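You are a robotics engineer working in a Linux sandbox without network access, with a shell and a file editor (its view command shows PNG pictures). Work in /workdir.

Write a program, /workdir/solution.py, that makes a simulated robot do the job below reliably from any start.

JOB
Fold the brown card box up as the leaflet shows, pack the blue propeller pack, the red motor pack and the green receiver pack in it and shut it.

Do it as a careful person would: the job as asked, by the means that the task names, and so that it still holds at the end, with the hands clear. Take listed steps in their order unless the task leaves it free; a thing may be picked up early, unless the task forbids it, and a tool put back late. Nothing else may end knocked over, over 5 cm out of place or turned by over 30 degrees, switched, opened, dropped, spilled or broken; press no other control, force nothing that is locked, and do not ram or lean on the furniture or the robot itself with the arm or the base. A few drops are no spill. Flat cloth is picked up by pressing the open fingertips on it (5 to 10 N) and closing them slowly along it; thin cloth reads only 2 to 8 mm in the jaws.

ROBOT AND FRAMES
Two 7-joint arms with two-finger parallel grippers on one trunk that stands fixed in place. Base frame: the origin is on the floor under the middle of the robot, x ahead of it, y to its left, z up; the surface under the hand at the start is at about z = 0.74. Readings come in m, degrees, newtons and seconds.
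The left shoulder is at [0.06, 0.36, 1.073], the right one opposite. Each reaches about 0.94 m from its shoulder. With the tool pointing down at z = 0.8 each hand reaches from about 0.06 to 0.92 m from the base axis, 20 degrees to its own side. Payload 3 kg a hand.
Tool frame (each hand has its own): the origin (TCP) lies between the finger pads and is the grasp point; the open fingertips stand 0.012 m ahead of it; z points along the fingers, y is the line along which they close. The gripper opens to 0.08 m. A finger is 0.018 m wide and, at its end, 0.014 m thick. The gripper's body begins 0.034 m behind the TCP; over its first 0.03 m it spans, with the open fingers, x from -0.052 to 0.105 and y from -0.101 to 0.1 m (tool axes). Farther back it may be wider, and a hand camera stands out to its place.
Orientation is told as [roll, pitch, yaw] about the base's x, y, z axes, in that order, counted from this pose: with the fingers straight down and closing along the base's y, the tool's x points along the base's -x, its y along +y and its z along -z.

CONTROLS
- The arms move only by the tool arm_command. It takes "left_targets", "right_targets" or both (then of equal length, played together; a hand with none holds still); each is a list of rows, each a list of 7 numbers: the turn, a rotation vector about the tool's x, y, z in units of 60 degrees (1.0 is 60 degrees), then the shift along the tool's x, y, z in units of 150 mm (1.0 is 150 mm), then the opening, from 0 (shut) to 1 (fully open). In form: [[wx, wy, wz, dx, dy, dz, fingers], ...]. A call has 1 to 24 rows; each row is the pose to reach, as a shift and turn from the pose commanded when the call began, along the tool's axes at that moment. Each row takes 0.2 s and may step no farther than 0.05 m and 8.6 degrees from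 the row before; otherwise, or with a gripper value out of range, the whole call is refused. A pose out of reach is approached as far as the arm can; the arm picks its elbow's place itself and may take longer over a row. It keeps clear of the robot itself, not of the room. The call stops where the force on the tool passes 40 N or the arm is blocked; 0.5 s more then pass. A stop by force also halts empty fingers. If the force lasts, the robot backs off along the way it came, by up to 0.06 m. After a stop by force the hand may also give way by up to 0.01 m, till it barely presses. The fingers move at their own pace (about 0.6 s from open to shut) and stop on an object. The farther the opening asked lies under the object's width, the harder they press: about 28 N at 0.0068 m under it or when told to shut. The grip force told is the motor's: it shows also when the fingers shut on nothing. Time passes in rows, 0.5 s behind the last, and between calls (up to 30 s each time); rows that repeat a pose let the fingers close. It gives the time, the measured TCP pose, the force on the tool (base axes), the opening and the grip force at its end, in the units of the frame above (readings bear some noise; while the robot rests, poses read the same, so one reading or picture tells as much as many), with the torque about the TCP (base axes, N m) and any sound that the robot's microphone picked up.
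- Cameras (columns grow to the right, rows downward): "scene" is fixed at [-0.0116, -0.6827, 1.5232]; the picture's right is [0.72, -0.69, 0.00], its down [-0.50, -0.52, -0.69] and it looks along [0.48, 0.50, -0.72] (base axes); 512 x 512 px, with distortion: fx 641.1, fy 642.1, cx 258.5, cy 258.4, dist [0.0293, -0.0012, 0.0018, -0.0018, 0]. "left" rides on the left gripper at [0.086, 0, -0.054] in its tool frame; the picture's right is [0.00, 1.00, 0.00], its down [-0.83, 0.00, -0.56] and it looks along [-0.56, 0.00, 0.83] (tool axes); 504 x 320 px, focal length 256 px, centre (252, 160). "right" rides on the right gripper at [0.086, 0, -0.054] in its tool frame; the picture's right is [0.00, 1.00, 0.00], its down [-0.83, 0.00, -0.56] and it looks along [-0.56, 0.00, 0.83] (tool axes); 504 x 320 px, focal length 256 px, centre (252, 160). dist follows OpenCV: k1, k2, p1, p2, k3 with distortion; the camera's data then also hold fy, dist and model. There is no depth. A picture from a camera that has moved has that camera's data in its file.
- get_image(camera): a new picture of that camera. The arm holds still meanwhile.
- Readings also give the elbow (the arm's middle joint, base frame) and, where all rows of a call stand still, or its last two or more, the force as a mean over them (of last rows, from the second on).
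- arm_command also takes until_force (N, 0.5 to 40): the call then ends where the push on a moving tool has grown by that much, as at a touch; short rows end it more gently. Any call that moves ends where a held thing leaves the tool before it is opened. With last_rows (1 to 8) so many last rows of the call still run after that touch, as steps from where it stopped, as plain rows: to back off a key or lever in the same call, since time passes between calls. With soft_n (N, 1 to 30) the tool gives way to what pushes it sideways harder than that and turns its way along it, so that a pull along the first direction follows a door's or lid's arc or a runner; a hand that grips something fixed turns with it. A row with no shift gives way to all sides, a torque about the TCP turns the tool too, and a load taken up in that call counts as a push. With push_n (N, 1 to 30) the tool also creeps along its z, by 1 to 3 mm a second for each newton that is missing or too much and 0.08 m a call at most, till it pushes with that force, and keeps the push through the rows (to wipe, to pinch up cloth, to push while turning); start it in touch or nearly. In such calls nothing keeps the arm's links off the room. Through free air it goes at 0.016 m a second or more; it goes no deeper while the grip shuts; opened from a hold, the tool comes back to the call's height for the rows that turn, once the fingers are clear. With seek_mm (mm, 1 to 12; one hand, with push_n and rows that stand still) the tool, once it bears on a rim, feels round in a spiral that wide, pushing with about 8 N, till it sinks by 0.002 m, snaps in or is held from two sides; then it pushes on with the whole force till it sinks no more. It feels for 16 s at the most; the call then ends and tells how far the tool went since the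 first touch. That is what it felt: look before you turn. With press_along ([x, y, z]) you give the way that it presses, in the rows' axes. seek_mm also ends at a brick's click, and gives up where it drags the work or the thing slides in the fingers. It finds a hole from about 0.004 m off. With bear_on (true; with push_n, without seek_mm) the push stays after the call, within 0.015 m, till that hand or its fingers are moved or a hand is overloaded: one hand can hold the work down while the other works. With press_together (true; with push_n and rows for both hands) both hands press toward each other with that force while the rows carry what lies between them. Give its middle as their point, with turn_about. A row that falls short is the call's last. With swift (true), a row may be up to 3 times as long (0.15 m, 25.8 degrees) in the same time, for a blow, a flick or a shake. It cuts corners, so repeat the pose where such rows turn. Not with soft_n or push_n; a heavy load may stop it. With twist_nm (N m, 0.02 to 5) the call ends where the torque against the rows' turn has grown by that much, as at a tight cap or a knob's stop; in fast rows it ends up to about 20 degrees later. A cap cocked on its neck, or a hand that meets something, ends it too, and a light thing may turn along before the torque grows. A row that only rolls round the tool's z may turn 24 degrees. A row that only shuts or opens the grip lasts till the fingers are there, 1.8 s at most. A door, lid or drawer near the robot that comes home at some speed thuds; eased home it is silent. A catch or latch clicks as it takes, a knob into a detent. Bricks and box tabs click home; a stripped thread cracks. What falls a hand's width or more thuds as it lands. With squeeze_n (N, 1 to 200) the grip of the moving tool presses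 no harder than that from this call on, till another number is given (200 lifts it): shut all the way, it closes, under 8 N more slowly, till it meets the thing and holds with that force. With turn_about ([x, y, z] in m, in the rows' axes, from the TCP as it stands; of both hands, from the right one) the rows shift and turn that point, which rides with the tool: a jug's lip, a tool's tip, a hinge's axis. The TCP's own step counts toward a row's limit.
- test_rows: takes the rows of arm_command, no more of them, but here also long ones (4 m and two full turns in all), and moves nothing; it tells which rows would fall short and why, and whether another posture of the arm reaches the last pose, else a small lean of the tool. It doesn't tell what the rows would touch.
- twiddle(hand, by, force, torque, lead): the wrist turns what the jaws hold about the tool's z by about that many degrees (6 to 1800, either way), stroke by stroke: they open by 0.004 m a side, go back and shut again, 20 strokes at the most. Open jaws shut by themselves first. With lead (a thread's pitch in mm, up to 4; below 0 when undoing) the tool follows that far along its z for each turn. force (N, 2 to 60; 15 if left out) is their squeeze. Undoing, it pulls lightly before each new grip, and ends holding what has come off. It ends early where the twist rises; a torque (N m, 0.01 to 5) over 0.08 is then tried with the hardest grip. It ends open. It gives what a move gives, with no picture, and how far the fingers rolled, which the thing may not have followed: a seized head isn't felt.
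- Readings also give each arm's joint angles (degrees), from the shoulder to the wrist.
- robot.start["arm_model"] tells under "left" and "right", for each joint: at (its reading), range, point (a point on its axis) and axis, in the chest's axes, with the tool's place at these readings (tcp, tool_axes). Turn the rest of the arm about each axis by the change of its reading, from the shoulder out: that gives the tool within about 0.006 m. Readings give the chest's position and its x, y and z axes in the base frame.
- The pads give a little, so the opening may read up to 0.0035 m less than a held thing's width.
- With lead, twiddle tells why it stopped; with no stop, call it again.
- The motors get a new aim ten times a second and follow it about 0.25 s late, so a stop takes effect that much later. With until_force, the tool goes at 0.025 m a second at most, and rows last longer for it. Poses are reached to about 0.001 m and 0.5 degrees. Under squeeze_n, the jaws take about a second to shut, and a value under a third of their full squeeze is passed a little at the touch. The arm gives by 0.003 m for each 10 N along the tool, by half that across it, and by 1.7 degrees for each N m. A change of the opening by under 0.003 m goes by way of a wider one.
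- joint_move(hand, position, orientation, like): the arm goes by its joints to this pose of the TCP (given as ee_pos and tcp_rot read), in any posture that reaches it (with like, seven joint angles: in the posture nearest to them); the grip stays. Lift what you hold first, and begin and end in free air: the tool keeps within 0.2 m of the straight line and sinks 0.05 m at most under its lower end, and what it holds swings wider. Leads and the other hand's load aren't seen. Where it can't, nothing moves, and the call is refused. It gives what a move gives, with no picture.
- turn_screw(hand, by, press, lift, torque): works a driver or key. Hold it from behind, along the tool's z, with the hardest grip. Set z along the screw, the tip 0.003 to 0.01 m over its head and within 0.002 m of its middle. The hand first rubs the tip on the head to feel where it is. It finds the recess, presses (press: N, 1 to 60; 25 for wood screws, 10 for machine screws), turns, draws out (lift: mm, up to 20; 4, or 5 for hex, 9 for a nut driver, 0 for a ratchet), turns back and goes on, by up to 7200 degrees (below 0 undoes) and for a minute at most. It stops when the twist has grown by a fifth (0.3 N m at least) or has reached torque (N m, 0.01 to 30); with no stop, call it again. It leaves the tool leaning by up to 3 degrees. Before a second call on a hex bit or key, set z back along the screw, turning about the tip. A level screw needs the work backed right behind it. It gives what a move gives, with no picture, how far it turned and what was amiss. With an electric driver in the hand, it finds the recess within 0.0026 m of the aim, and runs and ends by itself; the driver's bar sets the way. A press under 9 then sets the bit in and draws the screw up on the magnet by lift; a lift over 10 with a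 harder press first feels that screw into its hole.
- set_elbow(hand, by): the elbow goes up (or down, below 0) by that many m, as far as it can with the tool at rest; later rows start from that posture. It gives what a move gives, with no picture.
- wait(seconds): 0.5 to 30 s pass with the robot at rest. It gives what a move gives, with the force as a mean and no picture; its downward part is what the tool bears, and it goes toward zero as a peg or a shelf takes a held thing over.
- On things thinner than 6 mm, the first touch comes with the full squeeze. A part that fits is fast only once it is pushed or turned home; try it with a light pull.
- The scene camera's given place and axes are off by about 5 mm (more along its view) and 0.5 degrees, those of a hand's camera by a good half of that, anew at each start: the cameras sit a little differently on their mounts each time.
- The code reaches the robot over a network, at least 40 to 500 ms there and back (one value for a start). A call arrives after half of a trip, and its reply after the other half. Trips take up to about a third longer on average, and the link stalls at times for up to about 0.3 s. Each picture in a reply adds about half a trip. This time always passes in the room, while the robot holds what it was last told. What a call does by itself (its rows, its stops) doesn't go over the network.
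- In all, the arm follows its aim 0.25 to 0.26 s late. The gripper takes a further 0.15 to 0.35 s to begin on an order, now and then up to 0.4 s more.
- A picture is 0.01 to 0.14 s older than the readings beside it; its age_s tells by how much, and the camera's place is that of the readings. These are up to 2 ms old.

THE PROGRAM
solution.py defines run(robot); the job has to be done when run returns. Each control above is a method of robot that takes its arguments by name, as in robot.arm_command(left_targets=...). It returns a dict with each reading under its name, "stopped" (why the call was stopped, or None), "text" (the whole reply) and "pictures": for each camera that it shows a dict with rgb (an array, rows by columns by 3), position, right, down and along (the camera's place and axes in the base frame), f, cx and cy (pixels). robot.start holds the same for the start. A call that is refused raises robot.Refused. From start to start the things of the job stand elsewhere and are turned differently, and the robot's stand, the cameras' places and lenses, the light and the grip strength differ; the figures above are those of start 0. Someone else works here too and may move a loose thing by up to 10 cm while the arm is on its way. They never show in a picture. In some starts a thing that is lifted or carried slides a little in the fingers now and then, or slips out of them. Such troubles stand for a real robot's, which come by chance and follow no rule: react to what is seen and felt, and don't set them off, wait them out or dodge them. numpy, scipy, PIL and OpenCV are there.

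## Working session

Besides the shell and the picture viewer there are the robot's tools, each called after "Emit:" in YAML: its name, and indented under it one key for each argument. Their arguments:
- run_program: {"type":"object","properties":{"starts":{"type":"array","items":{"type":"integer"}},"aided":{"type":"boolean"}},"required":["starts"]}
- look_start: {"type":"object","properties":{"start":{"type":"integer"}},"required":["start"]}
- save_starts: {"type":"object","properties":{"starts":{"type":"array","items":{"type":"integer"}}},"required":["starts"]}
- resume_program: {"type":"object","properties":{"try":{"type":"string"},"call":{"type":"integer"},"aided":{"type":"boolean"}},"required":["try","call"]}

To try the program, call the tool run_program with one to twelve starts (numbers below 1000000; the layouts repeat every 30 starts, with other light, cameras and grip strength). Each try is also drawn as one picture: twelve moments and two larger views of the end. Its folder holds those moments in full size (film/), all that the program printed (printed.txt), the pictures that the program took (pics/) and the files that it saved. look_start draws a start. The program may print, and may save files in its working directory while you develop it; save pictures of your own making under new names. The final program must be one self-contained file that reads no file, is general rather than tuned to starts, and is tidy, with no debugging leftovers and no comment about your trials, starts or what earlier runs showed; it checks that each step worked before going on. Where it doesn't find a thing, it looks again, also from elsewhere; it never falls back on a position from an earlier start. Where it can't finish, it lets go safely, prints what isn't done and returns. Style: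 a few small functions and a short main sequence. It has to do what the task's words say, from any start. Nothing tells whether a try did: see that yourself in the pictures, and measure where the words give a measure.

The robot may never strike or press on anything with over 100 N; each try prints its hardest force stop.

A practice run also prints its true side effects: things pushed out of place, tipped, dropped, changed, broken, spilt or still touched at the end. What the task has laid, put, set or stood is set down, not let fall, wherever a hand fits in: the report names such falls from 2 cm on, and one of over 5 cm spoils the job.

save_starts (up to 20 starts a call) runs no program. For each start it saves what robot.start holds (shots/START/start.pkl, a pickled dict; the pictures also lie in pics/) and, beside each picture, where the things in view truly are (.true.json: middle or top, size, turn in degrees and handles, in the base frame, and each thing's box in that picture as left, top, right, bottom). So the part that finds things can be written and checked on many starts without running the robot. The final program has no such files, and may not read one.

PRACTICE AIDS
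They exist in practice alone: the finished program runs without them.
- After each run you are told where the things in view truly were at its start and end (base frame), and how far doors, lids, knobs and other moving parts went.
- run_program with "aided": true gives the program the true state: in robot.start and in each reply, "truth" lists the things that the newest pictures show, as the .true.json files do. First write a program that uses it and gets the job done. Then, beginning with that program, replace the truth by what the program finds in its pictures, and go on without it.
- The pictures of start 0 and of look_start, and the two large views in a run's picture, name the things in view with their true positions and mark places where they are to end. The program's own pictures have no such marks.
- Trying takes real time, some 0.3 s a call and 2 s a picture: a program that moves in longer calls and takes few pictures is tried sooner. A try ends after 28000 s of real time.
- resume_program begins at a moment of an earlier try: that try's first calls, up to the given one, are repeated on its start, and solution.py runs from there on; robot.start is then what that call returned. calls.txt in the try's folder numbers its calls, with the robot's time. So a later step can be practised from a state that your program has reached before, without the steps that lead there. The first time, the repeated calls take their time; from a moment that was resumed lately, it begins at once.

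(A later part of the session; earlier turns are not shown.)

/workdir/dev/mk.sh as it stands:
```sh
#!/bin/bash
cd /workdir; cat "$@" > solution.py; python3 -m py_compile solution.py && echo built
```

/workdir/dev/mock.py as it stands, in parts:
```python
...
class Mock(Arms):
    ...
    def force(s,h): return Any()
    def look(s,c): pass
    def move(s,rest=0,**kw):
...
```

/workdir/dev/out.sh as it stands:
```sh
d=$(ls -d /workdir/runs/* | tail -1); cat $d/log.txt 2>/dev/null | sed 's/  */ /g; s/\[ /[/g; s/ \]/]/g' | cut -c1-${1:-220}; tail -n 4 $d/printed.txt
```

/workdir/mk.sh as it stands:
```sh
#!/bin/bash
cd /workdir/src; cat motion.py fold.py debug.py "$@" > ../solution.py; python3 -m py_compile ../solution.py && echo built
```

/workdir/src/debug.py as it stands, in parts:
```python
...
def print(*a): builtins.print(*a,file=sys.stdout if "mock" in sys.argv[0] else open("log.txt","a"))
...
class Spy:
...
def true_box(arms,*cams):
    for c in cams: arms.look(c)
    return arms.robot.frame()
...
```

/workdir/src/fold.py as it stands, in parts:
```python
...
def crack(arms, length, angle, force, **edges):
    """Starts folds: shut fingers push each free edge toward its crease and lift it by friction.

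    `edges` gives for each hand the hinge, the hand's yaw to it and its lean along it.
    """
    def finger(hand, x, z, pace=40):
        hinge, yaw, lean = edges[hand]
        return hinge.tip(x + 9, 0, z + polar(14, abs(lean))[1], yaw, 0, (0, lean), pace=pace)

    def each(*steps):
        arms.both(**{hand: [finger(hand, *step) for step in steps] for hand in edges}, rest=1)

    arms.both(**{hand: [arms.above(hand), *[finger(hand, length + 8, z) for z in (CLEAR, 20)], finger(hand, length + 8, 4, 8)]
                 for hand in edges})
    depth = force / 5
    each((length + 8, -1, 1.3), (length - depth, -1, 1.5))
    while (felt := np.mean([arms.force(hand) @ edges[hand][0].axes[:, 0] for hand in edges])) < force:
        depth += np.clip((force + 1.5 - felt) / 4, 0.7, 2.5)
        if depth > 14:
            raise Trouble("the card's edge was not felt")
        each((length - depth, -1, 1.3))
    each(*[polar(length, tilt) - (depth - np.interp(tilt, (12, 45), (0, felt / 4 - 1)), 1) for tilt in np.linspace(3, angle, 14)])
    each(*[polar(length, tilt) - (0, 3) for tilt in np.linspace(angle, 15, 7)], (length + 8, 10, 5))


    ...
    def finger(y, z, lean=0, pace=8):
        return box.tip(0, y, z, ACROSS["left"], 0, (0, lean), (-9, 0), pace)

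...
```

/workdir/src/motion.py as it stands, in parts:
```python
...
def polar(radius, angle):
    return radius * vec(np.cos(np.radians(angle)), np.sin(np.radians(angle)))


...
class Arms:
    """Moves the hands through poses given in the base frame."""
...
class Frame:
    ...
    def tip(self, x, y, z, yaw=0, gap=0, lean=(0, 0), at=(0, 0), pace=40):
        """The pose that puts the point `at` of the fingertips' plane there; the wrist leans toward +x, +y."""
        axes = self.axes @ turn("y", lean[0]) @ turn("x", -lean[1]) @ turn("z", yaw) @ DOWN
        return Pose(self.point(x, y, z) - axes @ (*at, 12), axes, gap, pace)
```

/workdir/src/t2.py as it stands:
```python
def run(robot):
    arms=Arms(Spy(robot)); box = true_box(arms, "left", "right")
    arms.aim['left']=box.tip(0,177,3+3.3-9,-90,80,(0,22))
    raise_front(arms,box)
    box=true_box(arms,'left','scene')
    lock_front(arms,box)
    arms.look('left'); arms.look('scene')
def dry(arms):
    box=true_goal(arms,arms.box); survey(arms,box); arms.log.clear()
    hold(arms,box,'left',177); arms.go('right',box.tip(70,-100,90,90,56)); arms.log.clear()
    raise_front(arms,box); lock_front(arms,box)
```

```bash
cd /workdir; bash dev/out.sh 260; cat dev/lib3.py; cat src/t3.py; ls runs/060_start5; tail -30 runs/060_start5/calls.txt | cut -c1-400
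```

```text
[1] true_box:367 look left lbe=93 lfe=95 rfe=95 ls=64 rbe=94
[2] true_box:367 look right lbe=93 lfe=95 rfe=95 ls=64 rbe=94
frame [417.4 -139.4 740.] -2.3
[3] raise_front:268 L[-0.7 177. 88.6] g80.0/0 F[0 0 0] R[74.6 -98.1 109.4] g56.2/0 F[0 0 0] b[0 0 0]0 lbe=93 lfe=95 rfe=95 ls=64 rbe=94 
[4] hold:152 R[-0.1 -33.4 3.9] g79.9/0 F[-7 0 26] b[0 0 -1]0 lbe=93 lfe=95 rfe=95 ls=64 rbe=94 rs=62 
[5] hold:153 R[-0. -33.5 3.8] g79.9/0 F[-7 -3 28] b[0 0 -1]0 lbe=93 lfe=95 rfe=95 ls=64 rbe=94 rs=62 
[6] crack:185 L[0.1 209.1 5.] g0.2/26 F[0 0 -1] rF[-6 -4 28] b[1 0 -1]0 lbe=93 lfe=95 rfe=95 ls=64 rbe=94 rs=62 
[7] crack:188 L[0.9 203.5 0.5] g14.1/0 F[0 0 0] b[1 0 -1]0 lbe=93 lfe=95 rfe=95 ls=64 rbe=94 rs=62 ['stops so far: 1, the hardest at 40 N', 'stopped in row 13 (left hand): the force on the tool passed its limit at 40 N (the readings are from after the stop); t
    ~~~~~~~~~^^^^^^^^^^^^^^^^^^^^^^^^^^^^^^^^^^^^^^^^^^^^^^^^^^^^^^^^^^^^^^^^^^^^^^^^^^^^^
  File "solution.py", line 93, in both
    raise Trouble(f"a move was stopped: {why}")
<run_path>.Trouble: a move was stopped: stopped in row 13 (left hand): the force on the tool passed its limit at 40 N (the readings are from after the stop); the commanded pose is now the measured one

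def raise_front(b):
    L='left'; at=(-9,0,12); Q=lambda lean=0:rx(-lean)@rpy(0,0,-90)
    F=lambda y,z,lean=0:b.tip(0,y,z,Q(lean),0,at)
    C=lambda r,a,dz=0,lean=0:F(86.5+r*np.cos(np.radians(a)),1.5+r*np.sin(np.radians(a))+dz,lean)
    z=touch(b,L,F(199,0)); b.rep('table')
    assert lean_in(b,L,(0,-1,0),6,z)>5
    polar(b,L,49.6,0,[A(0,15,49.6,49.4),A(15,30,49.4,49),A(30,42,49,48.5,4),A(42,54,48.5,48,4)])
    b.go(L,F(190,32),F(199,16),F(199,7),F(187,10),*H,step=0.008); b.rep('regrip')
    for B in (A(15,25,102,98),A(25,40,98,97),A(40,55,97,97)):
        b.go(L,*[C(r,a,-12,max(0,a-25)*0.5) for r,a in B],*H,step=0.008); b.rep('up')
    b.go(L,*[C(r,a,0,15+(a-50)*0.2) for r,a in A(50,85,87,86,7)],*H,step=0.008); b.rep('up')
    b.go(L,*[C(r,a,0,15+(a-50)*0.2) for r,a in A(85,116,86,85,7)],*H,step=0.008); b.rep('up')
    b.go(L,*[C(90,a,0,25) for a in(100,85,70,55)],F(170,70,20),F(175,80,0),*H,step=0.015); b.rep('released')

def chain(f,t,i,a):
    r=np.radians(np.cumsum([f,t,i])); l=V(51,6.9,a)
    return V(86.5+l@np.cos(r)+1.5*np.sin(r[2]),1.5+l@np.sin(r)-1.5*np.cos(r[2]))
def front_over(b):
    L,R='left','right'; Q=rpy(0,0,90); y=-96
    F=lambda y,z,w=60:b.tip(0,y+14+w/2,z,rpy(),w/80)
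    C=lambda y,z,S:[(y+r*np.cos(np.radians(a)),z+r*np.sin(np.radians(a))) for r,a in S]
    b.both([F(165,82)],[b.tip(0,y,95,Q,1)]); b.fix(R,b.tip(0,y,68,Q,1),0.001)
    b.go(L,F(143,80),step=0.01)
    for (z,g),a in zip(((61,.95),(58,.8),(54.5,.64),(50.5,.49),(47.5,.38),(45,.3)),(55,61,68,75,82,90)):
        b.both([F(*C(86.5,1.5,[(96-(a-55)*0.2,a)])[0])]+H,[b.tip(0,y,z,Q,g)]+H); b.rep(f'ears {z}')
    b.go(R,*[(None,)]*5,push_n=14,bear_on=True); b.rep('bear')
    for P in ([(75,90),(62,89)],[(50,87),(40,83)],[(31,76),(26,68)],[(24,61),(24,56)]):
        b.go(L,*[F(*p) for p in P],*H,step=0.008); b.rep(f'roll {np.round(P[-1])} {b.last["left_gripper_width"]}')
    def G(ya,z,lean,yb=88,g=None):
        l=np.radians(lean); w=(yb-ya)*np.cos(l)+18*np.sin(l)
        return b.tip(0,ya,z,rx(lean)@rpy(),w/80 if g is None else g,(0,-w/2,12))
    for a in ((40.5,48,0,97),(44,41,0,95),(49,34,3,93),(55.5,28,6,91),(62,24,8,90),(67,23,8,89),(71,23.5,6,89),(75,24,3,88),(78,24.5,0,88),(78,24.5,-2,88,0)):
        b.go(L,G(*a),*H,*H,step=0.005,turn=3); b.rep(f'in {a} {b.last["left_gripper_width"]}')
    for k in range(5):
        b.go(L,up(b,L,-0.002),*H,step=0.001); b.rep('seat')
        if b.force(L)[2]>22: break
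    b.look('left')
    b.go(L,(None,None,0.35),*H,*H); b.rep('open')
    b.go(L,F(54,120,30)); b.look('left'); b.rep('up')

def resync(b,h,w):
    p,Q=w[:2]; e=Rot.from_matrix(Q@R0.T).as_euler('xyz',degrees=True)
    rep=b.take(b.r.joint_move(hand=h,position=list(map(float,p)),orientation=list(map(float,e)),like=b.last[h+'_joint angles']))
    b.cmd[h]=(p,Q); b.rep('resync'); print('   err',(b.pose(h)[0]-p)*1000,rep['clock'],rep['stopped'])
def bear(b,h,x,y,z,Q,g,n=22):
    b.go(h,b.tip(x,y,z+40,Q,g)); b.go(h,b.tip(x,y,z+4,Q,g),step=0.012)
    b.go(h,b.tip(x,y,z-2,Q,g),step=0.0008); b.rep('down')
    b.go(h,b.tip(x,y,z-n*0.3,Q,g),*H,step=0.0015); b.rep('bear')
def front_over(b):
    L,R='left','right'; Q=rpy(0,0,90); y=-96
    F=lambda y,z,w=60:b.tip(0,y+14+w/2,z,rpy(),w/80)
    C=lambda y,z,S:[(y+r*np.cos(np.radians(a)),z+r*np.sin(np.radians(a))) for r,a in S]
    b.both([F(165,82)],[b.tip(0,y,95,Q,1)]); b.both([F(143,80)],[b.tip(0,y,68,Q,1)],step=0.01)
    for (z,g),a in zip(((61,.95),(58,.8),(54.5,.64),(50.5,.49),(47.5,.38),(44,.3)),(55,61,68,75,82,90)):
        b.both([F(*C(86.5,1.5,[(96-(a-55)*0.2,a)])[0])]+H,[b.tip(0,y,z,Q,g)]+H); b.rep(f'ears {z}')
    for P in ([(75,90),(62,89)],[(50,87),(40,83)],[(31,76),(26,68)],[(25,61),(25,56)]):
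        b.go(L,*[F(*p) for p in P],*H,step=0.008); b.rep(f'roll {np.round(P[-1])} {b.last["left_gripper_width"]}')
    G=lambda ya,yb,z:b.tip(0,(ya+yb)/2,z,rpy(),(yb-ya)/80)
    for a in ((41.5,95,48),(45,93,41),(50,91,35),(56.5,90,30),(64,89,28),(71,89,28),(77.5,88.5,28)):
        r=b.go(L,G(*a),*H,*H,step=0.005,turn=3); b.rep(f'in {a} {b.last["left_gripper_width"]}')
        if r['stopped']: print(r['text'])
    b.go(L,G(77.5,88.5,14),*H,step=0.004); b.rep('slide')
    for z in (12,10,8,6,4,2):
        b.go(L,G(77.5,88.5,z),*H,step=0.001); b.rep(f'seat {z}')
        if b.force(L)[2]>22: break
    b.look('left')
    b.go(L,(None,None,0.35),*H,*H); b.rep('open')
    b.go(L,F(54,120,30)); b.look('left'); b.rep('up')

def touch(b,h,w):
    p,Q,g=w; p=V(p[0],p[1],0.74+0.0012-(Q@V(0,0,0.012))[2]) if abs(Q[2,2])>0.9999 else p
    b.go(h,(p+V(0,0,0.02),Q,g)); b.go(h,(p+V(0,0,0.004),Q,g),step=0.008)
    b.go(h,(p,Q,g),*H,step=0.001); return p[2]
def dry(arms):
    box=arms.box; box=true_goal(arms,box,168)
    def home():
        arms.tag=' home'; arms.both(left=[arms.above('left'),box.tip(0,150,100)],right=[arms.above('right'),box.tip(60,-150,100)])
    home()
    for name,L,R in (('A',dict(x=-140,y=0),dict(x=140,y=0)),
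                     ('A-in',dict(x=-115,y=0,z=35),dict(x=115,y=0,z=35)),
                     ('A+60',dict(x=-140,y=60),dict(x=140,y=60)),
                     ('A0',dict(x=140,y=60),dict(x=-140,y=60)),
                     ('B',dict(x=-45,y=20,gap=80),dict(x=120,y=-20)),
                     ('B+',dict(x=-60,y=60,gap=80),dict(x=120,y=0)),
                     ('C',dict(x=120,y=70),dict(x=-45,y=20,gap=80)),
                     ('C2',dict(x=120,y=75),dict(x=-45,y=-10,gap=80,lean=(0,0))),
                     ):
        L.setdefault('z',1); R.setdefault('z',1)
        arms.tag=' '+name
        arms.both(left=[box.tip(**L,pace=500)],right=[box.tip(**R,pace=500)])
        for k in list(arms.log):
            if k.endswith(' '+name): del arms.log[k]
        arms.both(left=[box.tip(**L)],right=[box.tip(**R)])
        home()
calls.txt
film
film.png
joints.txt
log.txt
pics
printed.txt
solution.py
35 77.4 s arm_command
36 79.9 s arm_command
37 82.8 s arm_command
38 88.5 s arm_command
39 89.4 s arm_command
40 93.7 s arm_command
41 96.7 s arm_command
42 99.8 s arm_command
43 105.2 s arm_command
44 106.5 s arm_command
45 112.2 s arm_command
46 113.7 s arm_command
47 118.0 s arm_command
48 120.1 s arm_command
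49 123.1 s arm_command
50 125.8 s arm_command
51 130.3 s arm_command
52 131.8 s arm_command
53 137.5 s arm_command
54 138.8 s arm_command
55 143.2 s arm_command
56 145.3 s arm_command
57 148.3 s arm_command
58 148.8 s get_image
59 149.3 s get_image
60 151.4 s arm_command
61 156.5 s arm_command
62 158.0 s arm_command
63 160.5 s arm_command
64 163.8 s arm_command
```

```bash
cd /workdir; cat dev/mock.py; cat dev/lay.py; cat dev/vis.py; cat dev/mont.py; cat dev/s1.py
```

```text
"""kinematic dry run: python3 dev/mock.py tN.py [layouts]"""
import sys,json,glob,pickle,os
sys.path[:0]=['/workdir/dev']
from kin import *
from multiprocessing import Pool
src=''.join(open('/workdir/src/'+f).read() for f in('motion.py','fold.py','debug.py',sys.argv[1])); exec(compile(src,'sol','exec'))
def layout(s):
    T={}
    for f in glob.glob(f'/workdir/shots/{s}/pics/*.true.json'):
        t=json.load(open(f)); t=t.get('things',t) if isinstance(t,dict) else t
        for x in t: T[x['name'].replace('brown card box ','')]=x
    return T
class Any:
    def __matmul__(s,o): return 26.
    def __getitem__(s,o): return 26.
class Mock(Arms):
    def __init__(s,n):
        st=pickle.load(open(f'/workdir/shots/{n}/start.pkl','rb')); s.reading=st; s.truth=layout(n); s.robot=s
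        s.aim={h:Arms.pose(s,h) for h in HANDS}; s.q={h:np.array(st[h+'_joint angles']) for h in HANDS}; s.log={}; s.rows=0; s.calls=0
        s.S={h:spheres(h,s.q[h]) for h in HANDS}; s.fake=vec(0,0,0)
        t=s.truth['brown card box']; s.box=Frame(*1000*vec(*t['centre'][:2]),t['yaw']%360-180)
        s.leaf=vec(*s.truth['box leaflet']['centre']); s.foot=1000*s.leaf[0]-96.5
    def pose(s,h): return s.aim[h]
    def force(s,h): return Any()
    def look(s,c): pass
    def move(s,rest=0,**kw):
        fr=sys._getframe(1); names=[]
        while fr and fr.f_code.co_filename=='sol' or fr.f_code.co_name=='go':
            if fr.f_code.co_name not in('go','dry','both','each'): names.append(fr.f_code.co_name)
            fr=fr.f_back
        tag='/'.join(names[::-1][:2])+getattr(s,'tag','')
        P={h:s.between(h,p) for h,p in kw.items() if h in HANDS}; n=max(map(len,P.values())); s.rows+=n+rest; s.calls+=(n+rest+23)//24
        last={h:s.aim[h] for h in P}
        for i in range(n):
            cur={h:p[min(i,len(p)-1)] for h,p in P.items()}
            if i<n-1 and all(np.linalg.norm(cur[h].place-last[h].place)<25 and np.abs(cur[h].axes-last[h].axes).max()<0.15 for h in P): continue
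            last=cur; m=s.log.setdefault(tag,{})
            def note(k,v,w=''):
                if v<m.get(k,(1e9,))[0]: m[k]=(round(v),w)
            for h,p in cur.items():
                s.q[h],e=ik(h,p.place/1000,p.axes,s.q[h],it=12); s.S[h]=spheres(h,s.q[h],p.gap/80)
                lo,hi=np.array(M[h]['range']).T; mg=np.minimum(s.q[h]-lo,hi-s.q[h]); mg[3]=min(mg[3],(s.q[h][3]-25)/2)
                note('joint',mg.min() if e<0.002 else -1000*e,f'{h[0]}{mg.argmin()+1}')
                C=np.array([x[1] for x in s.S[h]]); r=np.array([x[2] for x in s.S[h]])
                d=np.maximum((s.foot/1000-C[:,0])*0.866+(C[:,2]-0.74)*0.5,np.maximum(np.abs(C[:,1]-s.leaf[1])-0.21,C[:,2]-1.005))-r
                note('leaf',1000*d.min(),h[0]+s.S[h][d.argmin()][0])
                d=np.maximum(s.leaf[0]-0.04-C[:,0],np.abs(C[:,2]-1.24)-0.05)-r; note('shelf',1000*d.min(),h[0]+s.S[h][d.argmin()][0])
            c=clear(s.S['left'],s.S['right']); note('arms',c[0],c[1]+'-'+c[2])
        s.aim.update({h:p[-1] for h,p in P.items()})
def one(n):
    a=Mock(n); dry(a); return n,a.log,a.rows,a.calls
if __name__=='__main__':
    N=[int(x) for x in sys.argv[2:]] or range(30)
    with Pool(2) as p: out=p.map(one,N)
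    print('rows',out[0][2],'calls',out[0][3])
    for tag in dict.fromkeys(t for o in out for t in o[1]):
        line=tag.ljust(34)
        for k,lim in(('arms',30),('joint',4),('leaf',10),('shelf',20)):
            v=sorted((o[1][tag][k][0],o[0],o[1][tag][k][1]) for o in out if tag in o[1]); bad=[x[1] for x in v if x[0]<lim]
            line+=f" {k} {v[0][0]}@{v[0][1]}:{v[0][2]}"+(f" BAD{bad}" if bad else '')
        print(line)
import sys,json,glob,pickle
sys.path[:0]=['/workdir/dev']
from kin import *
exec(open('/workdir/src/motion.py').read())
def layout(s):
    T={}
    for f in glob.glob(f'/workdir/shots/{s}/pics/*.true.json'):
        t=json.load(open(f)); t=t.get('things',t) if isinstance(t,dict) else t
        for x in t: T[x['name'].replace('brown card box ','')]=x
    return T
def goal(T,gapx=188):
    foot=1000*T['box leaflet']['centre'][0]-96.5; out=[]
    for n,(l,w) in (('blue propeller pack',(84,34)),('red motor pack',(44,40)),('green receiver pack',(58,34))):
        if n in T:
            p=T[n]; f=Frame(*1000*vec(*p['centre'][:2]),p['yaw']); out+=[f.point(i*l/2,j*w/2) for i in(-1,0,1) for j in(-1,0,1)]
    C=np.array(out); C=C[np.abs(C[:,0]-(foot-gapx))<110]
    return Frame(foot-gapx,min(1000*T['brown card box']['centre'][1],C[:,1].min()-232),0),foot,1000*T['box leaflet']['centre'][1],C[:,1].min()
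L=[layout(s) for s in range(30)]
def check(poses,foot,ly):
    S={};o={}
    for h,p in poses.items():
        q,e=ik(h,p.place/1000,p.axes); S[h]=spheres(h,q,p.gap/80); lo,hi=np.array(M[h]['range']).T; mg=np.minimum(q-lo,hi-q); mg[3]=min(mg[3],(q[3]-25)/2)
        o['j'+h[0]]=round(mg.min() if e<0.002 else -1000*e)
        C=np.array([x[1] for x in S[h]]); r=np.array([x[2] for x in S[h]])
        d=np.maximum((foot/1000-C[:,0])*0.866+(C[:,2]-0.74)*0.5,np.maximum(np.abs(C[:,1]-ly/1000)-0.21,C[:,2]-1.005))-r
        o['leaf']=min(o.get('leaf',999),round(1000*d.min()))
    if len(S)>1: c=clear(S['left'],S['right']); o['arms']=c[0]; o['who']=c[1]+'-'+c[2]
    return o
def worst(make,N=range(30),gapx=188):
    R=[]
    for n in N:
        b,foot,ly,_=goal(L[n],gapx); R.append((n,check(make(b),foot,ly)))
    s=''
    for k in R[0][1]:
        if k=='who': continue
        n,o=min(R,key=lambda r:r[1][k]); s+=f" {k} {o[k]}@{n}"+(':'+o['who'] if k=='arms' else '')
    return s
if __name__=='__main__':
    for n,T in enumerate(L):
        b,foot,ly,py=goal(T); t=T['brown card box']
        print(n,'start',np.round(1000*vec(*t['centre'][:2])),round(t['yaw']%360-180),'foot-x',round(foot-1000*t['centre'][0]),'goal',b.origin[:2].round(),'leaf y',round(ly-b.origin[1]),'pack y',round(py-b.origin[1]))
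import numpy as np, cv2, json
from PIL import Image
def load(f):
    c=json.load(open(f.replace('.png','.json')))
    c={k:(np.array(v) if isinstance(v,list) else v) for k,v in c.items()}
    c['rgb']=np.array(Image.open(f).convert('RGB')); return c
def project(c,P):
    d=np.asarray(P)-c['position']; z=d@c['along']; x=d@c['right']/z; y=d@c['down']/z
    if 'dist' in c:
        k1,k2,p1,p2,k3=c['dist']; r=x*x+y*y; q=1+k1*r+k2*r*r+k3*r**3
        x,y=x*q+2*p1*x*y+p2*(r+2*x*x),y*q+p1*(r+2*y*y)+2*p2*x*y
    return np.stack([c['cx']+c['f']*x,c['cy']+c.get('fy',c['f'])*y],-1),z
def top(c,o,yaw,xr,yr,res,z):
    # picture: up=+x, left=+y
    xs=np.arange(xr[1],xr[0],-res); ys=np.arange(yr[1],yr[0],-res)
    X,Y=np.meshgrid(xs,ys,indexing='ij'); a=np.radians(yaw)
    P=np.stack([o[0]+X*np.cos(a)-Y*np.sin(a),o[1]+X*np.sin(a)+Y*np.cos(a),0*X+z],-1)
    uv,zz=project(c,P); uv[zz<0.01]=-10
    return cv2.remap(c['rgb'],uv[...,0].astype('f4'),uv[...,1].astype('f4'),cv2.INTER_CUBIC)
import sys
from PIL import Image, ImageDraw
# usage: mont.py out cols scale files...
out,cols,sc=sys.argv[1],int(sys.argv[2]),float(sys.argv[3]); fs=sys.argv[4:]
ims=[]
for f in fs:
    im=Image.open(f).convert('RGB')
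    if ('_left' in f or '_right' in f): im=im.rotate(180)
    im=im.resize((int(im.width*sc),int(im.height*sc)),Image.LANCZOS)
    ImageDraw.Draw(im).text((3,3),f.split('/')[-1],fill=(255,255,0))
    ims.append(im)
w=max(i.width for i in ims);h=max(i.height for i in ims)
W=Image.new('RGB',(w*cols,h*((len(ims)+cols-1)//cols)))
for i,im in enumerate(ims): W.paste(im,((i%cols)*w,(i//cols)*h))
W.save(out)
from lay import *
from multiprocessing import Pool
N=[1,3,7,11,15,19,21,23,27]
def pair(b,xl,ll,ly,y,z): return dict(left=b.tip(xl,y,z,0,60,(ll,0)),right=b.tip(0,-81,50,90,80,(0,-ly)))
def f(a): return a,worst(lambda b:pair(b,*a),N)
if __name__=='__main__':
    V=[(xl,ll,ly,*p) for xl,ll in((0,15),(0,25),(30,15),(30,25),(45,10),(-30,-15)) for ly in(10,16) for p in((69,56),(83,25))]
    with Pool(2) as p:
        for a,s in p.map(f,V): print(a,s)
```

```bash
cd /workdir; tail -3 runs/060_start5/log.txt; cat runs/060_start5/printed.txt | tail -20; ls runs/060_start5/film; tail -3 runs/060_start5/joints.txt; grep -n "crack" runs/057_start5/log.txt | cut -c1-260
```

```text
[5] hold:153 R[ -0.  -33.5   3.8] g79.9/0 F[-7 -3 28] b[ 0  0 -1]0 lbe=93 lfe=95 rfe=95 ls=64 rbe=94 rs=62 
[6] crack:185 L[  0.1 209.1   5. ] g0.2/26 F[ 0  0 -1] rF[-6 -4 28] b[ 1  0 -1]0 lbe=93 lfe=95 rfe=95 ls=64 rbe=94 rs=62 
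[7] crack:188 L[  0.9 203.5   0.5] g14.1/0 F[0 0 0] b[ 1  0 -1]0 lbe=93 lfe=95 rfe=95 ls=64 rbe=94 rs=62 ['stops so far: 1, the hardest at 40 N', 'stopped in row 13 (left hand): the force on the tool passed its limit at 40 N (the readings are from after the stop); the commanded pose is now the measured one']
Traceback (most recent call last):
  File "solution.py", line 391, in run
    raise_front(arms,box)
    ~~~~~~~~~~~^^^^^^^^^^
  File "solution.py", line 270, in raise_front
    crack(arms, INNER, 54, 9, left=(box.sub(0, INNER_Y, 90), 180, 0))
    ~~~~~^^^^^^^^^^^^^^^^^^^^^^^^^^^^^^^^^^^^^^^^^^^^^^^^^^^^^^^^^^^^
  File "solution.py", line 188, in crack
    each((length + 8, -1, 1.3), (length - depth, -1, 1.5))
    ~~~~^^^^^^^^^^^^^^^^^^^^^^^^^^^^^^^^^^^^^^^^^^^^^^^^^^
  File "solution.py", line 183, in each
    arms.both(**{hand: [finger(hand, *step) for step in steps] for hand in edges}, rest=1)
    ~~~~~~~~~^^^^^^^^^^^^^^^^^^^^^^^^^^^^^^^^^^^^^^^^^^^^^^^^^^^^^^^^^^^^^^^^^^^^^^^^^^^^^
  File "solution.py", line 93, in both
    raise Trouble(f"a move was stopped: {why}")
<run_path>.Trouble: a move was stopped: stopped in row 13 (left hand): the force on the tool passed its limit at 40 N (the readings are from after the stop); the commanded pose is now the measured one
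00_34s.png
01_49s.png
02_54s.png
03_65s.png
04_80s.png
05_88s.png
06_100s.png
07_105s.png
08_120s.png
09_137s.png
10_145s.png
11_164s.png
(5, [-23.4, 26.7, 54.8, 147.9, -13.2, 6.5, -52.5], [9.1, 23.0, 17.5, 154.0, 14.8, 0.4, -77.6], False, False)
(6, [7.7, 29.9, 23.9, 138.5, -39.4, 17.8, -25.5], [9.1, 23.0, 17.5, 154.0, 14.8, 0.4, -77.6], False, False)
(7, [9.5, 30.7, 22.7, 137.5, -40.3, 17.8, -24.1], [9.3, 22.8, 17.4, 154.1, 14.6, 0.5, -77.4], False, False)
4:[3] crack:188 L[-139.6   17.7    5.5] g0.2/27 F[ 0 -1  0] R[137.4 -12.8   5.1] g0.0/26 F[ 0  0 -1] b[0 0 0]0  
5:[4] crack:191 L[-130.9   15.5    1. ] g0.2/26 F[-8  1  2] R[131.1 -18.1   2.5] g0.0/27 F[11 -2  2] b[ 0 -2  0]-2  
6:[5] crack:196 L[-131.3   15.5    1. ] g0.2/26 F[-16   1   4] R[130.2 -19.1   2.8] g0.0/26 F[16 -2  0] b[ 0 -3  0]-2  
7:[6] crack:196 L[-131.3   15.5    0.9] g0.2/26 F[-21   3   7] R[130.1 -19.3   4.4] g0.0/27 F[19 -3  1] b[ 0 -3  0]-2  
8:[7] crack:196 L[-131.4   15.5    0.8] g0.2/26 F[-23   3   7] R[129.8 -19.8   4.6] g0.0/26 F[22 -4  1] b[ 0 -3  0]-2 rs=-1 
9:[8] crack:196 L[-131.5   15.7    0.9] g0.2/27 F[-27   3   6] R[129.5 -20.2   5.1] g0.0/27 F[26 -3  1] b[ 0 -3  0]-2 ls=2 rs=-1 
10:[9] crack:197 L[-114.3   16.    37.9] g0.2/27 F[-10   3   5] R[113.6 -19.2  40.1] g0.0/27 F[10 -2  5] b[ 2 -2  0]-3 ls=47 rs=45 
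11:[10] crack:198 L[-141.3   13.6   90.1] g0.2/27 F[ 0 -1  0] R[139.6 -18.2  91.2] g0.0/27 F[0 0 0] b[ 0 -2  0]-2 ls=15 rs=14 
```

View /workdir/runs/060_start5/film.png

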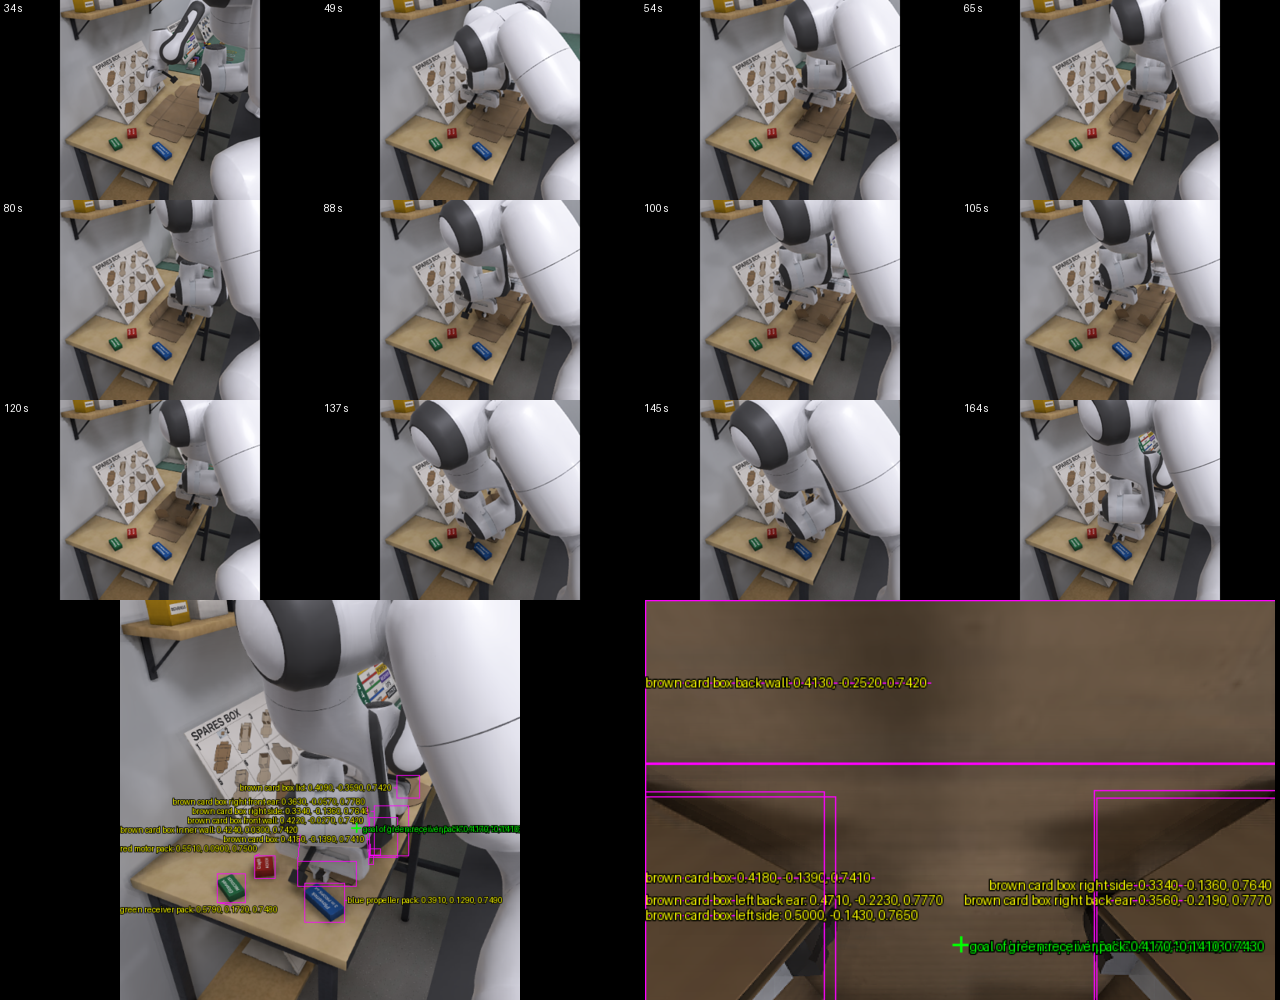

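```bash
cd /workdir; cat > src/t4.py <<'E'
def run(robot):
    arms=Arms(Spy(robot)); box = true_box(arms, "left", "right")
    f=lambda y,z,p=1.3: box.tip(0,y+9,z,-90,0,pace=p)
    for y,z in ((202,1),(202,0),(202,-1),(198,-1),(196,-1),(195,-1),(194,-1),(193,-1),(192,-1),(191,-1)):
        if arms.move(left=[f(y,z)],rest=2): break
        if arms.force('left')[1]>16: break
    arms.look('left')
E
./mk.sh t4.py
```

```text
built
```

Emit:
resume_program:
  try: "060_start5"
  call: 63
  aided: true

```text
start 5: the program ran to its end; ended at 178 s after 13 calls; force stops 0; side effects: spares box is still touched; spares box inner is still touched; picture: runs/061_start5/film.png
truly, at the start (base frame, m): brown card box middle [0.473, -0.14, 0.741], turned 179.0 degrees; blue propeller pack middle [0.391, 0.129, 0.749], turned -26.0 degrees; brown card box inside top [0.473, -0.141, 0.743], turned 179.0 degrees; red motor pack middle [0.551, 0.09, 0.75], turned -56.0 degrees; green receiver pack middle [0.579, 0.172, 0.748], turned -29.0 degrees; box leaflet middle [0.699, -0.17, 0.873], turned -90.0 degrees; brown card box left side middle [0.57, -0.14, 0.741], turned to -0.0 degrees (shut 90.0, open 0.0); brown card box left back ear middle [0.569, -0.252, 0.741], turned to 0.0 degrees (shut 90.0, open 0.0); brown card box back wall middle [0.472, -0.252, 0.741], turned to -0.0 degrees (shut 90.0, open 0.0); brown card box left front ear middle [0.571, -0.028, 0.741], turned to -0.0 degrees (shut 90.0, open 0.0); brown card box left lid wing middle [0.558, -0.363, 0.741], turned to 0.0 degrees (shut 90.0, open 0.0); brown card box front wall middle [0.474, -0.027, 0.741], turned to -0.0 degrees (shut 90.0, open 0.0); brown card box lid middle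 [0.471, -0.359, 0.741], turned to 0.0 degrees (shut 90.0, open 0.0); brown card box right side middle [0.376, -0.139, 0.741], turned to -0.0 degrees (shut 90.0, open 0.0); brown card box right back ear middle [0.375, -0.25, 0.741], turned to 0.0 degrees (shut 90.0, open 0.0); brown card box wall top middle [0.474, 0.002, 0.741], turned to -0.0 degrees (shut 90.0, open 0.0)
truly, at the end (base frame, m): brown card box middle [0.418, -0.139, 0.741], turned 178.0 degrees; blue propeller pack middle [0.391, 0.129, 0.749], turned -26.0 degrees; brown card box inside top [0.418, -0.141, 0.743], turned 178.0 degrees; red motor pack middle [0.551, 0.09, 0.75], turned -56.0 degrees; green receiver pack middle [0.579, 0.172, 0.748], turned -29.0 degrees; brown card box inner wall middle [0.424, 0.03, 0.742], turned to 0.4 degrees (shut 90.0, open 0.0); brown card box wall top middle [0.423, 0.002, 0.742], turned to -0.1 degrees (shut 90.0, open 0.0); brown card box left back ear middle [0.472, -0.223, 0.777], turned to 93.3 degrees (shut 90.0, open 0.0); brown card box right back ear middle [0.357, -0.218, 0.777], turned to 93.5 degrees (shut 90.0, open 0.0); brown card box back wall middle [0.414, -0.251, 0.742], turned to 0.3 degrees (shut 90.0, open 0.0); brown card box left side middle [0.501, -0.142, 0.765], turned to 64.1 degrees (shut 90.0, open 0.0); brown card box front wall middle [0.422, -0.027, 0.742], turned to 0.1 degrees (shut 90.0, open 0.0); brown card box right side middle [0.335, -0.136, 0.764], turned to 62.3 degrees (shut 90.0, open 0.0); brown card box right front ear middle [0.364, -0.057, 0.778], turned to 95.4 degrees (shut 90.0, open 0.0); brown card box lid middle [0.41, -0.358, 0.742], turned to -0.3 degrees (shut 90.0, open 0.0); brown card box right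 lid wing middle [0.323, -0.358, 0.742], turned to 0.3 degrees (shut 90.0, open 0.0)
truly, parts that move: brown card box left side turns from 90 (shut) to 0 (open) degrees: -0 at the start, -0 to 64.1 on the way, 64.1 at the end; brown card box left back ear turns from 90 (shut) to 0 (open) degrees: 0 at the start, 0 to 93.3 on the way, 93.3 at the end; brown card box back wall turns from 90 (shut) to 0 (open) degrees: -0 at the start, -0 to 0.3 on the way, 0.3 at the end; brown card box left front ear turns from 90 (shut) to 0 (open) degrees: -0 at the start, -0 to 95.1 on the way, 95.1 at the end; brown card box left lid wing turns from 90 (shut) to 0 (open) degrees: 0 at the start, 0 to 0.3 on the way, 0.3 at the end; brown card box front wall turns from 90 (shut) to 0 (open) degrees: -0 at the start, -0.4 to 0.1 on the way, 0.1 at the end; brown card box lid turns from 90 (shut) to 0 (open) degrees: 0 at the start, -0.3 to 0 on the way, -0.3 at the end; brown card box right side turns from 90 (shut) to 0 (open) degrees: -0 at the start, -0 to 62.3 on the way, 62.3 at the end
```

```bash
cd /workdir; bash dev/out.sh 200
```

```text
[1] true_box:367 look left lbe=93 rbe=94 ls=64 rs=62 lfe=95 rfe=95
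[2] true_box:367 look right lbe=93 rbe=94 ls=64 rs=62
frame [417.6 -139.4 740.] -2.3
[3] run:392 L[0.4 212.5 1.5] g0.0/26 F[0 0 0] rF[-6 -3 28] b[0 0 0]0 lbe=93 rbe=94 ls=64 rs=62 
[4] run:392 L[-0. 212.6 0.2] g0.0/26 F[-1 1 2] rF[-6 -3 28] b[0 0 0]0 lbe=93 rbe=94 ls=64 rs=62 
[5] run:392 L[-0. 212.6 0.2] g0.0/27 F[1 0 3] rF[-6 -3 28] b[0 0 0]0 lbe=93 rbe=94 ls=64 rs=62 
[6] run:392 L[-0.8 209.4 0.2] g0.0/27 F[-1 2 4] rF[-6 -3 28] b[0 0 0]0 lbe=93 rbe=94 ls=64 rs=62 
[7] run:392 L[-0.7 207.2 0.4] g0.0/27 F[-1 2 4] rF[-5 -3 28] b[0 0 0]0 lbe=93 rbe=94 ls=64 rs=62 
[8] run:392 L[-0.7 206.5 0.3] g0.0/26 F[0 2 4] rF[-5 -3 28] b[0 0 0]0 lbe=93 rbe=94 ls=64 rs=62 
[9] run:392 L[-0.3 204.4 0.2] g0.0/27 F[-1 1 3] rF[-5 -2 28] b[0 0 0]0 lbe=93 rbe=94 ls=64 rs=62 
[10] run:392 L[0.1 203.8 0.3] g0.0/27 F[-2 1 3] rF[-5 -2 28] b[0 0 0]0 lbe=93 rbe=94 ls=64 rs=62 
[11] run:392 L[0.2 202.4 0.2] g0.0/26 F[-1 2 3] rF[-5 -2 28] b[0 0 0]0 lbe=93 rbe=94 ls=64 rs=62 
[12] run:392 L[0.3 202.4 0.2] g0.0/27 F[-1 3 3] rF[-5 -2 27] b[0 0 0]0 lbe=93 rbe=94 ls=64 rs=62 
[13] run:394 look left lbe=93 rbe=94 ls=64 rs=62
```

```bash
cd /workdir; cat > src/t4.py <<'E'
def run(robot):
    arms=Arms(Spy(robot)); box = true_box(arms, "left", "right")
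    f=lambda y,z,p=1.3: box.tip(0,y+9,z,-90,0,pace=p)
    arms.aim['left']=arms.aim['left']._replace(gap=0)
    for z,d in ((-1,1.8),(-1,1.8),(-1,3),(0.5,3),(-1,4),(0.5,4)):
        arms.move(left=[f(202,z),f(194-d,z,1.5)],rest=1)
        print(arms.reading['text'][-300:] if arms.reading['stopped'] else '')
        arms.move(left=[f(202,4,4)],rest=2)
E
./mk.sh t4.py
```

```text
built
```

Emit:
resume_program:
  try: "060_start5"
  call: 63
  aided: true

```text
start 5: the program ran to its end; ended at 189 s after 14 calls; force stops 4, the hardest at 40 N; side effects: spares box is still touched; picture: runs/062_start5/film.png
truly, at the start (base frame, m): brown card box middle [0.473, -0.14, 0.741], turned 179.0 degrees; blue propeller pack middle [0.391, 0.129, 0.749], turned -26.0 degrees; brown card box inside top [0.473, -0.141, 0.743], turned 179.0 degrees; red motor pack middle [0.551, 0.09, 0.75], turned -56.0 degrees; green receiver pack middle [0.579, 0.172, 0.748], turned -29.0 degrees; box leaflet middle [0.699, -0.17, 0.873], turned -90.0 degrees; brown card box left side middle [0.57, -0.14, 0.741], turned to -0.0 degrees (shut 90.0, open 0.0); brown card box left back ear middle [0.569, -0.252, 0.741], turned to 0.0 degrees (shut 90.0, open 0.0); brown card box back wall middle [0.472, -0.252, 0.741], turned to -0.0 degrees (shut 90.0, open 0.0); brown card box left front ear middle [0.571, -0.028, 0.741], turned to -0.0 degrees (shut 90.0, open 0.0); brown card box left lid wing middle [0.558, -0.363, 0.741], turned to 0.0 degrees (shut 90.0, open 0.0); brown card box front wall middle [0.474, -0.027, 0.741], turned to -0.0 degrees (shut 90.0, open 0.0); brown card box lid middle [0.471, -0.359, 0.741], turned to 0.0 degrees (shut 90.0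, open 0.0); brown card box right side middle [0.376, -0.139, 0.741], turned to -0.0 degrees (shut 90.0, open 0.0); brown card box right back ear middle [0.375, -0.25, 0.741], turned to 0.0 degrees (shut 90.0, open 0.0); brown card box wall top middle [0.474, 0.002, 0.741], turned to -0.0 degrees (shut 90.0, open 0.0)
truly, at the end (base frame, m): brown card box middle [0.418, -0.143, 0.741], turned 178.0 degrees; blue propeller pack middle [0.391, 0.129, 0.749], turned -26.0 degrees; brown card box inside top [0.418, -0.144, 0.743], turned 178.0 degrees; red motor pack middle [0.551, 0.09, 0.75], turned -56.0 degrees; green receiver pack middle [0.579, 0.172, 0.748], turned -29.0 degrees; brown card box inner wall middle [0.425, 0.027, 0.742], turned to 0.3 degrees (shut 90.0, open 0.0); brown card box wall top middle [0.423, -0.002, 0.742], turned to -0.1 degrees (shut 90.0, open 0.0); brown card box left back ear middle [0.472, -0.227, 0.777], turned to 93.2 degrees (shut 90.0, open 0.0); brown card box right back ear middle [0.356, -0.222, 0.777], turned to 93.4 degrees (shut 90.0, open 0.0); brown card box back wall middle [0.413, -0.255, 0.742], turned to 0.0 degrees (shut 90.0, open 0.0); brown card box right side middle [0.334, -0.139, 0.764], turned to 62.3 degrees (shut 90.0, open 0.0); brown card box left side middle [0.5, -0.146, 0.765], turned to 64.1 degrees (shut 90.0, open 0.0); brown card box front wall middle [0.422, -0.031, 0.742], turned to 0.0 degrees (shut 90.0, open 0.0); brown card box right front ear middle [0.364, -0.06, 0.778], turned to 95.4 degrees (shut 90.0, open 0.0); brown card box lid middle [0.409, -0.362, 0.742], turned to -0.0 degrees (shut 90.0, open 0.0); brown card box right lid wing middle [0.322, -0.362, 0.742], turned to 0.3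 degrees (shut 90.0, open 0.0)
truly, parts that move: brown card box left side turns from 90 (shut) to 0 (open) degrees: -0 at the start, -0 to 64.1 on the way, 64.1 at the end; brown card box left back ear turns from 90 (shut) to 0 (open) degrees: 0 at the start, 0 to 93.3 on the way, 93.2 at the end; brown card box back wall turns from 90 (shut) to 0 (open) degrees: -0 at the start, -0 to 0.2 on the way, 0 at the end; brown card box left front ear turns from 90 (shut) to 0 (open) degrees: -0 at the start, -0 to 95.1 on the way, 95.1 at the end; brown card box left lid wing turns from 90 (shut) to 0 (open) degrees: 0 at the start, 0 to 0 on the way, 0 at the end; brown card box front wall turns from 90 (shut) to 0 (open) degrees: -0 at the start, -0 to 0.1 on the way, 0 at the end; brown card box lid turns from 90 (shut) to 0 (open) degrees: 0 at the start, -0.2 to 0 on the way, -0 at the end; brown card box right side turns from 90 (shut) to 0 (open) degrees: -0 at the start, -0 to 62.3 on the way, 62.3 at the end
```

```bash
cd /workdir; bash dev/out.sh 200
```

```text
[1] true_box:367 look left lbe=93 rbe=94 ls=64 rs=62 rfe=95
[2] true_box:367 look right lbe=93 rbe=94 ls=64 rs=62 rfe=95
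frame [417.6 -139.4 740.] -2.3
[3] run:393 L[0.4 207.7 1.1] g13.0/0 F[0 1 0] rF[0 -1 3] b[0 0 0]0 lbe=93 rbe=94 ls=64 rs=62 rfe=95 ['stops so far: 1, the hardest at 40 N', 'stopped in row 10 (left hand): the force on the tool passe
-0.0003, 0.0003, 1.0732]
chest axes: [[1.0, 0.0, 0.0005], [0.0, 1.0, -0.0001], [-0.0005, 0.0001, 1.0]]
stops so far: 1, the hardest at 40 N
stopped in row 10 (left hand): the force on the tool passed its limit at 40 N (the readings are from after the stop); the commanded pose is now the measured one
[4] run:395 L[-0.7 211.5 3.1] g0.3/0 F[0 0 0] b[0 0 0]0 lbe=93 rbe=94 ls=64 rs=62 rfe=95 ['stops so far: 1, the hardest at 40 N']
[5] run:393 L[-1.3 208.2 0.3] g0.3/0 F[0 1 0] b[0 -1 0]0 lbe=93 rbe=94 ls=64 rs=62 rfe=95 ['stops so far: 2, the hardest at 40 N', 'stopped in row 9 (left hand): the force on the tool passed its limit
sition: [0.0002, 0.0002, 1.0732]
chest axes: [[1.0, 0.0, 0.0], [0.0, 1.0, 0.0001], [0.0, -0.0001, 1.0]]
stops so far: 2, the hardest at 40 N
stopped in row 9 (left hand): the force on the tool passed its limit at 40 N (the readings are from after the stop); the commanded pose is now the measured one
[6] run:395 L[0.6 211.6 3.9] g0.3/0 F[0 0 0] b[0 -1 0]0 lbe=93 rbe=94 ls=64 rs=62 rfe=95 ['stops so far: 2, the hardest at 40 N']
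[7] run:393 L[0.7 212.3 0.4] g0.3/0 F[0 1 1] b[0 -1 0]0 lbe=93 rbe=93 ls=64 rs=62 rfe=95 ['stops so far: 3, the hardest at 40 N', 'stopped in row 5 (left hand): the force on the tool passed its limit 
hest position: [0.0002, 0.0002, 1.0732]
chest axes: [[1.0, 0.0, 0.0], [0.0, 1.0, 0.0], [0.0, 0.0, 1.0]]
stops so far: 3, the hardest at 40 N
stopped in row 5 (left hand): the force on the tool passed its limit at 40 N (the readings are from after the stop); the commanded pose is now the measured one
[8] run:395 L[-0. 210.9 3.8] g0.3/0 F[0 0 0] b[0 -1 0]0 lbe=93 rbe=93 ls=64 rs=62 rfe=95 ['stops so far: 3, the hardest at 40 N']
[9] run:393 L[0. 199.6 0.5] g0.3/0 F[0 0 0] b[1 -3 0]0 lbe=93 rbe=93 ls=64 rs=62 rfe=95 ['stops so far: 3, the hardest at 40 N']

[10] run:395 L[0.3 210.5 4.5] g0.3/0 F[0 0 0] b[1 -3 0]0 lbe=93 rbe=93 ls=64 rs=62 rfe=95 ['stops so far: 3, the hardest at 40 N']
[11] run:393 L[0.3 208.9 0.2] g0.3/0 F[0 0 1] b[1 -3 0]0 lbe=93 rbe=93 ls=64 rs=62 rfe=95 ['stops so far: 4, the hardest at 40 N', 'stopped in row 7 (left hand): the force on the tool passed its limit
hest position: [0.0002, 0.0002, 1.0732]
chest axes: [[1.0, 0.0, 0.0], [0.0, 1.0, 0.0], [0.0, 0.0, 1.0]]
stops so far: 4, the hardest at 40 N
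stopped in row 7 (left hand): the force on the tool passed its limit at 40 N (the readings are from after the stop); the commanded pose is now the measured one
[12] run:395 L[0.5 211.5 4.1] g0.3/0 F[0 0 0] b[1 -3 0]0 lbe=93 rbe=93 ls=64 rs=62 rfe=95 ['stops so far: 4, the hardest at 40 N']
[13] run:393 L[0. 199.2 0.6] g0.3/0 F[0 -1 1] b[1 -4 0]0 lbe=93 rbe=93 ls=64 rs=62 rfe=95 ['stops so far: 4, the hardest at 40 N']

[14] run:395 L[0.8 210.9 4.1] g0.3/0 F[0 0 0] b[1 -4 0]0 lbe=93 rbe=93 ls=64 rs=62 rfe=95 ['stops so far: 4, the hardest at 40 N']
```

```bash
cd /workdir; python3 - <<'E'
s=open('src/fold.py').read()
s=s.replace("z + polar(14, abs(lean))[1], yaw","z + 0.7 + 0.075 * abs(lean), yaw")
s=s.replace("finger(hand, length + 8, 4, 8)]","finger(hand, length + 8, 5, 8)]")
s=s.replace("each((length + 8, -1, 1.3), (length - depth, -1, 1.5))","each((length + 8, 0, 1.3), (length - depth, 0, 1.5))")
s=s.replace("each((length - depth, -1, 1.3))","each((length - depth, 0, 1.3))")
s=s.replace("(0, felt / 4 - 1)), 1) for tilt","(0, felt / 4 - 1)), 0) for tilt")
s=s.replace("polar(length, tilt) - (0, 3) for","polar(length, tilt) - (0, 2) for")
open('src/fold.py','w').write(s)
E
./mk.sh t2.py
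```

```text
built
```

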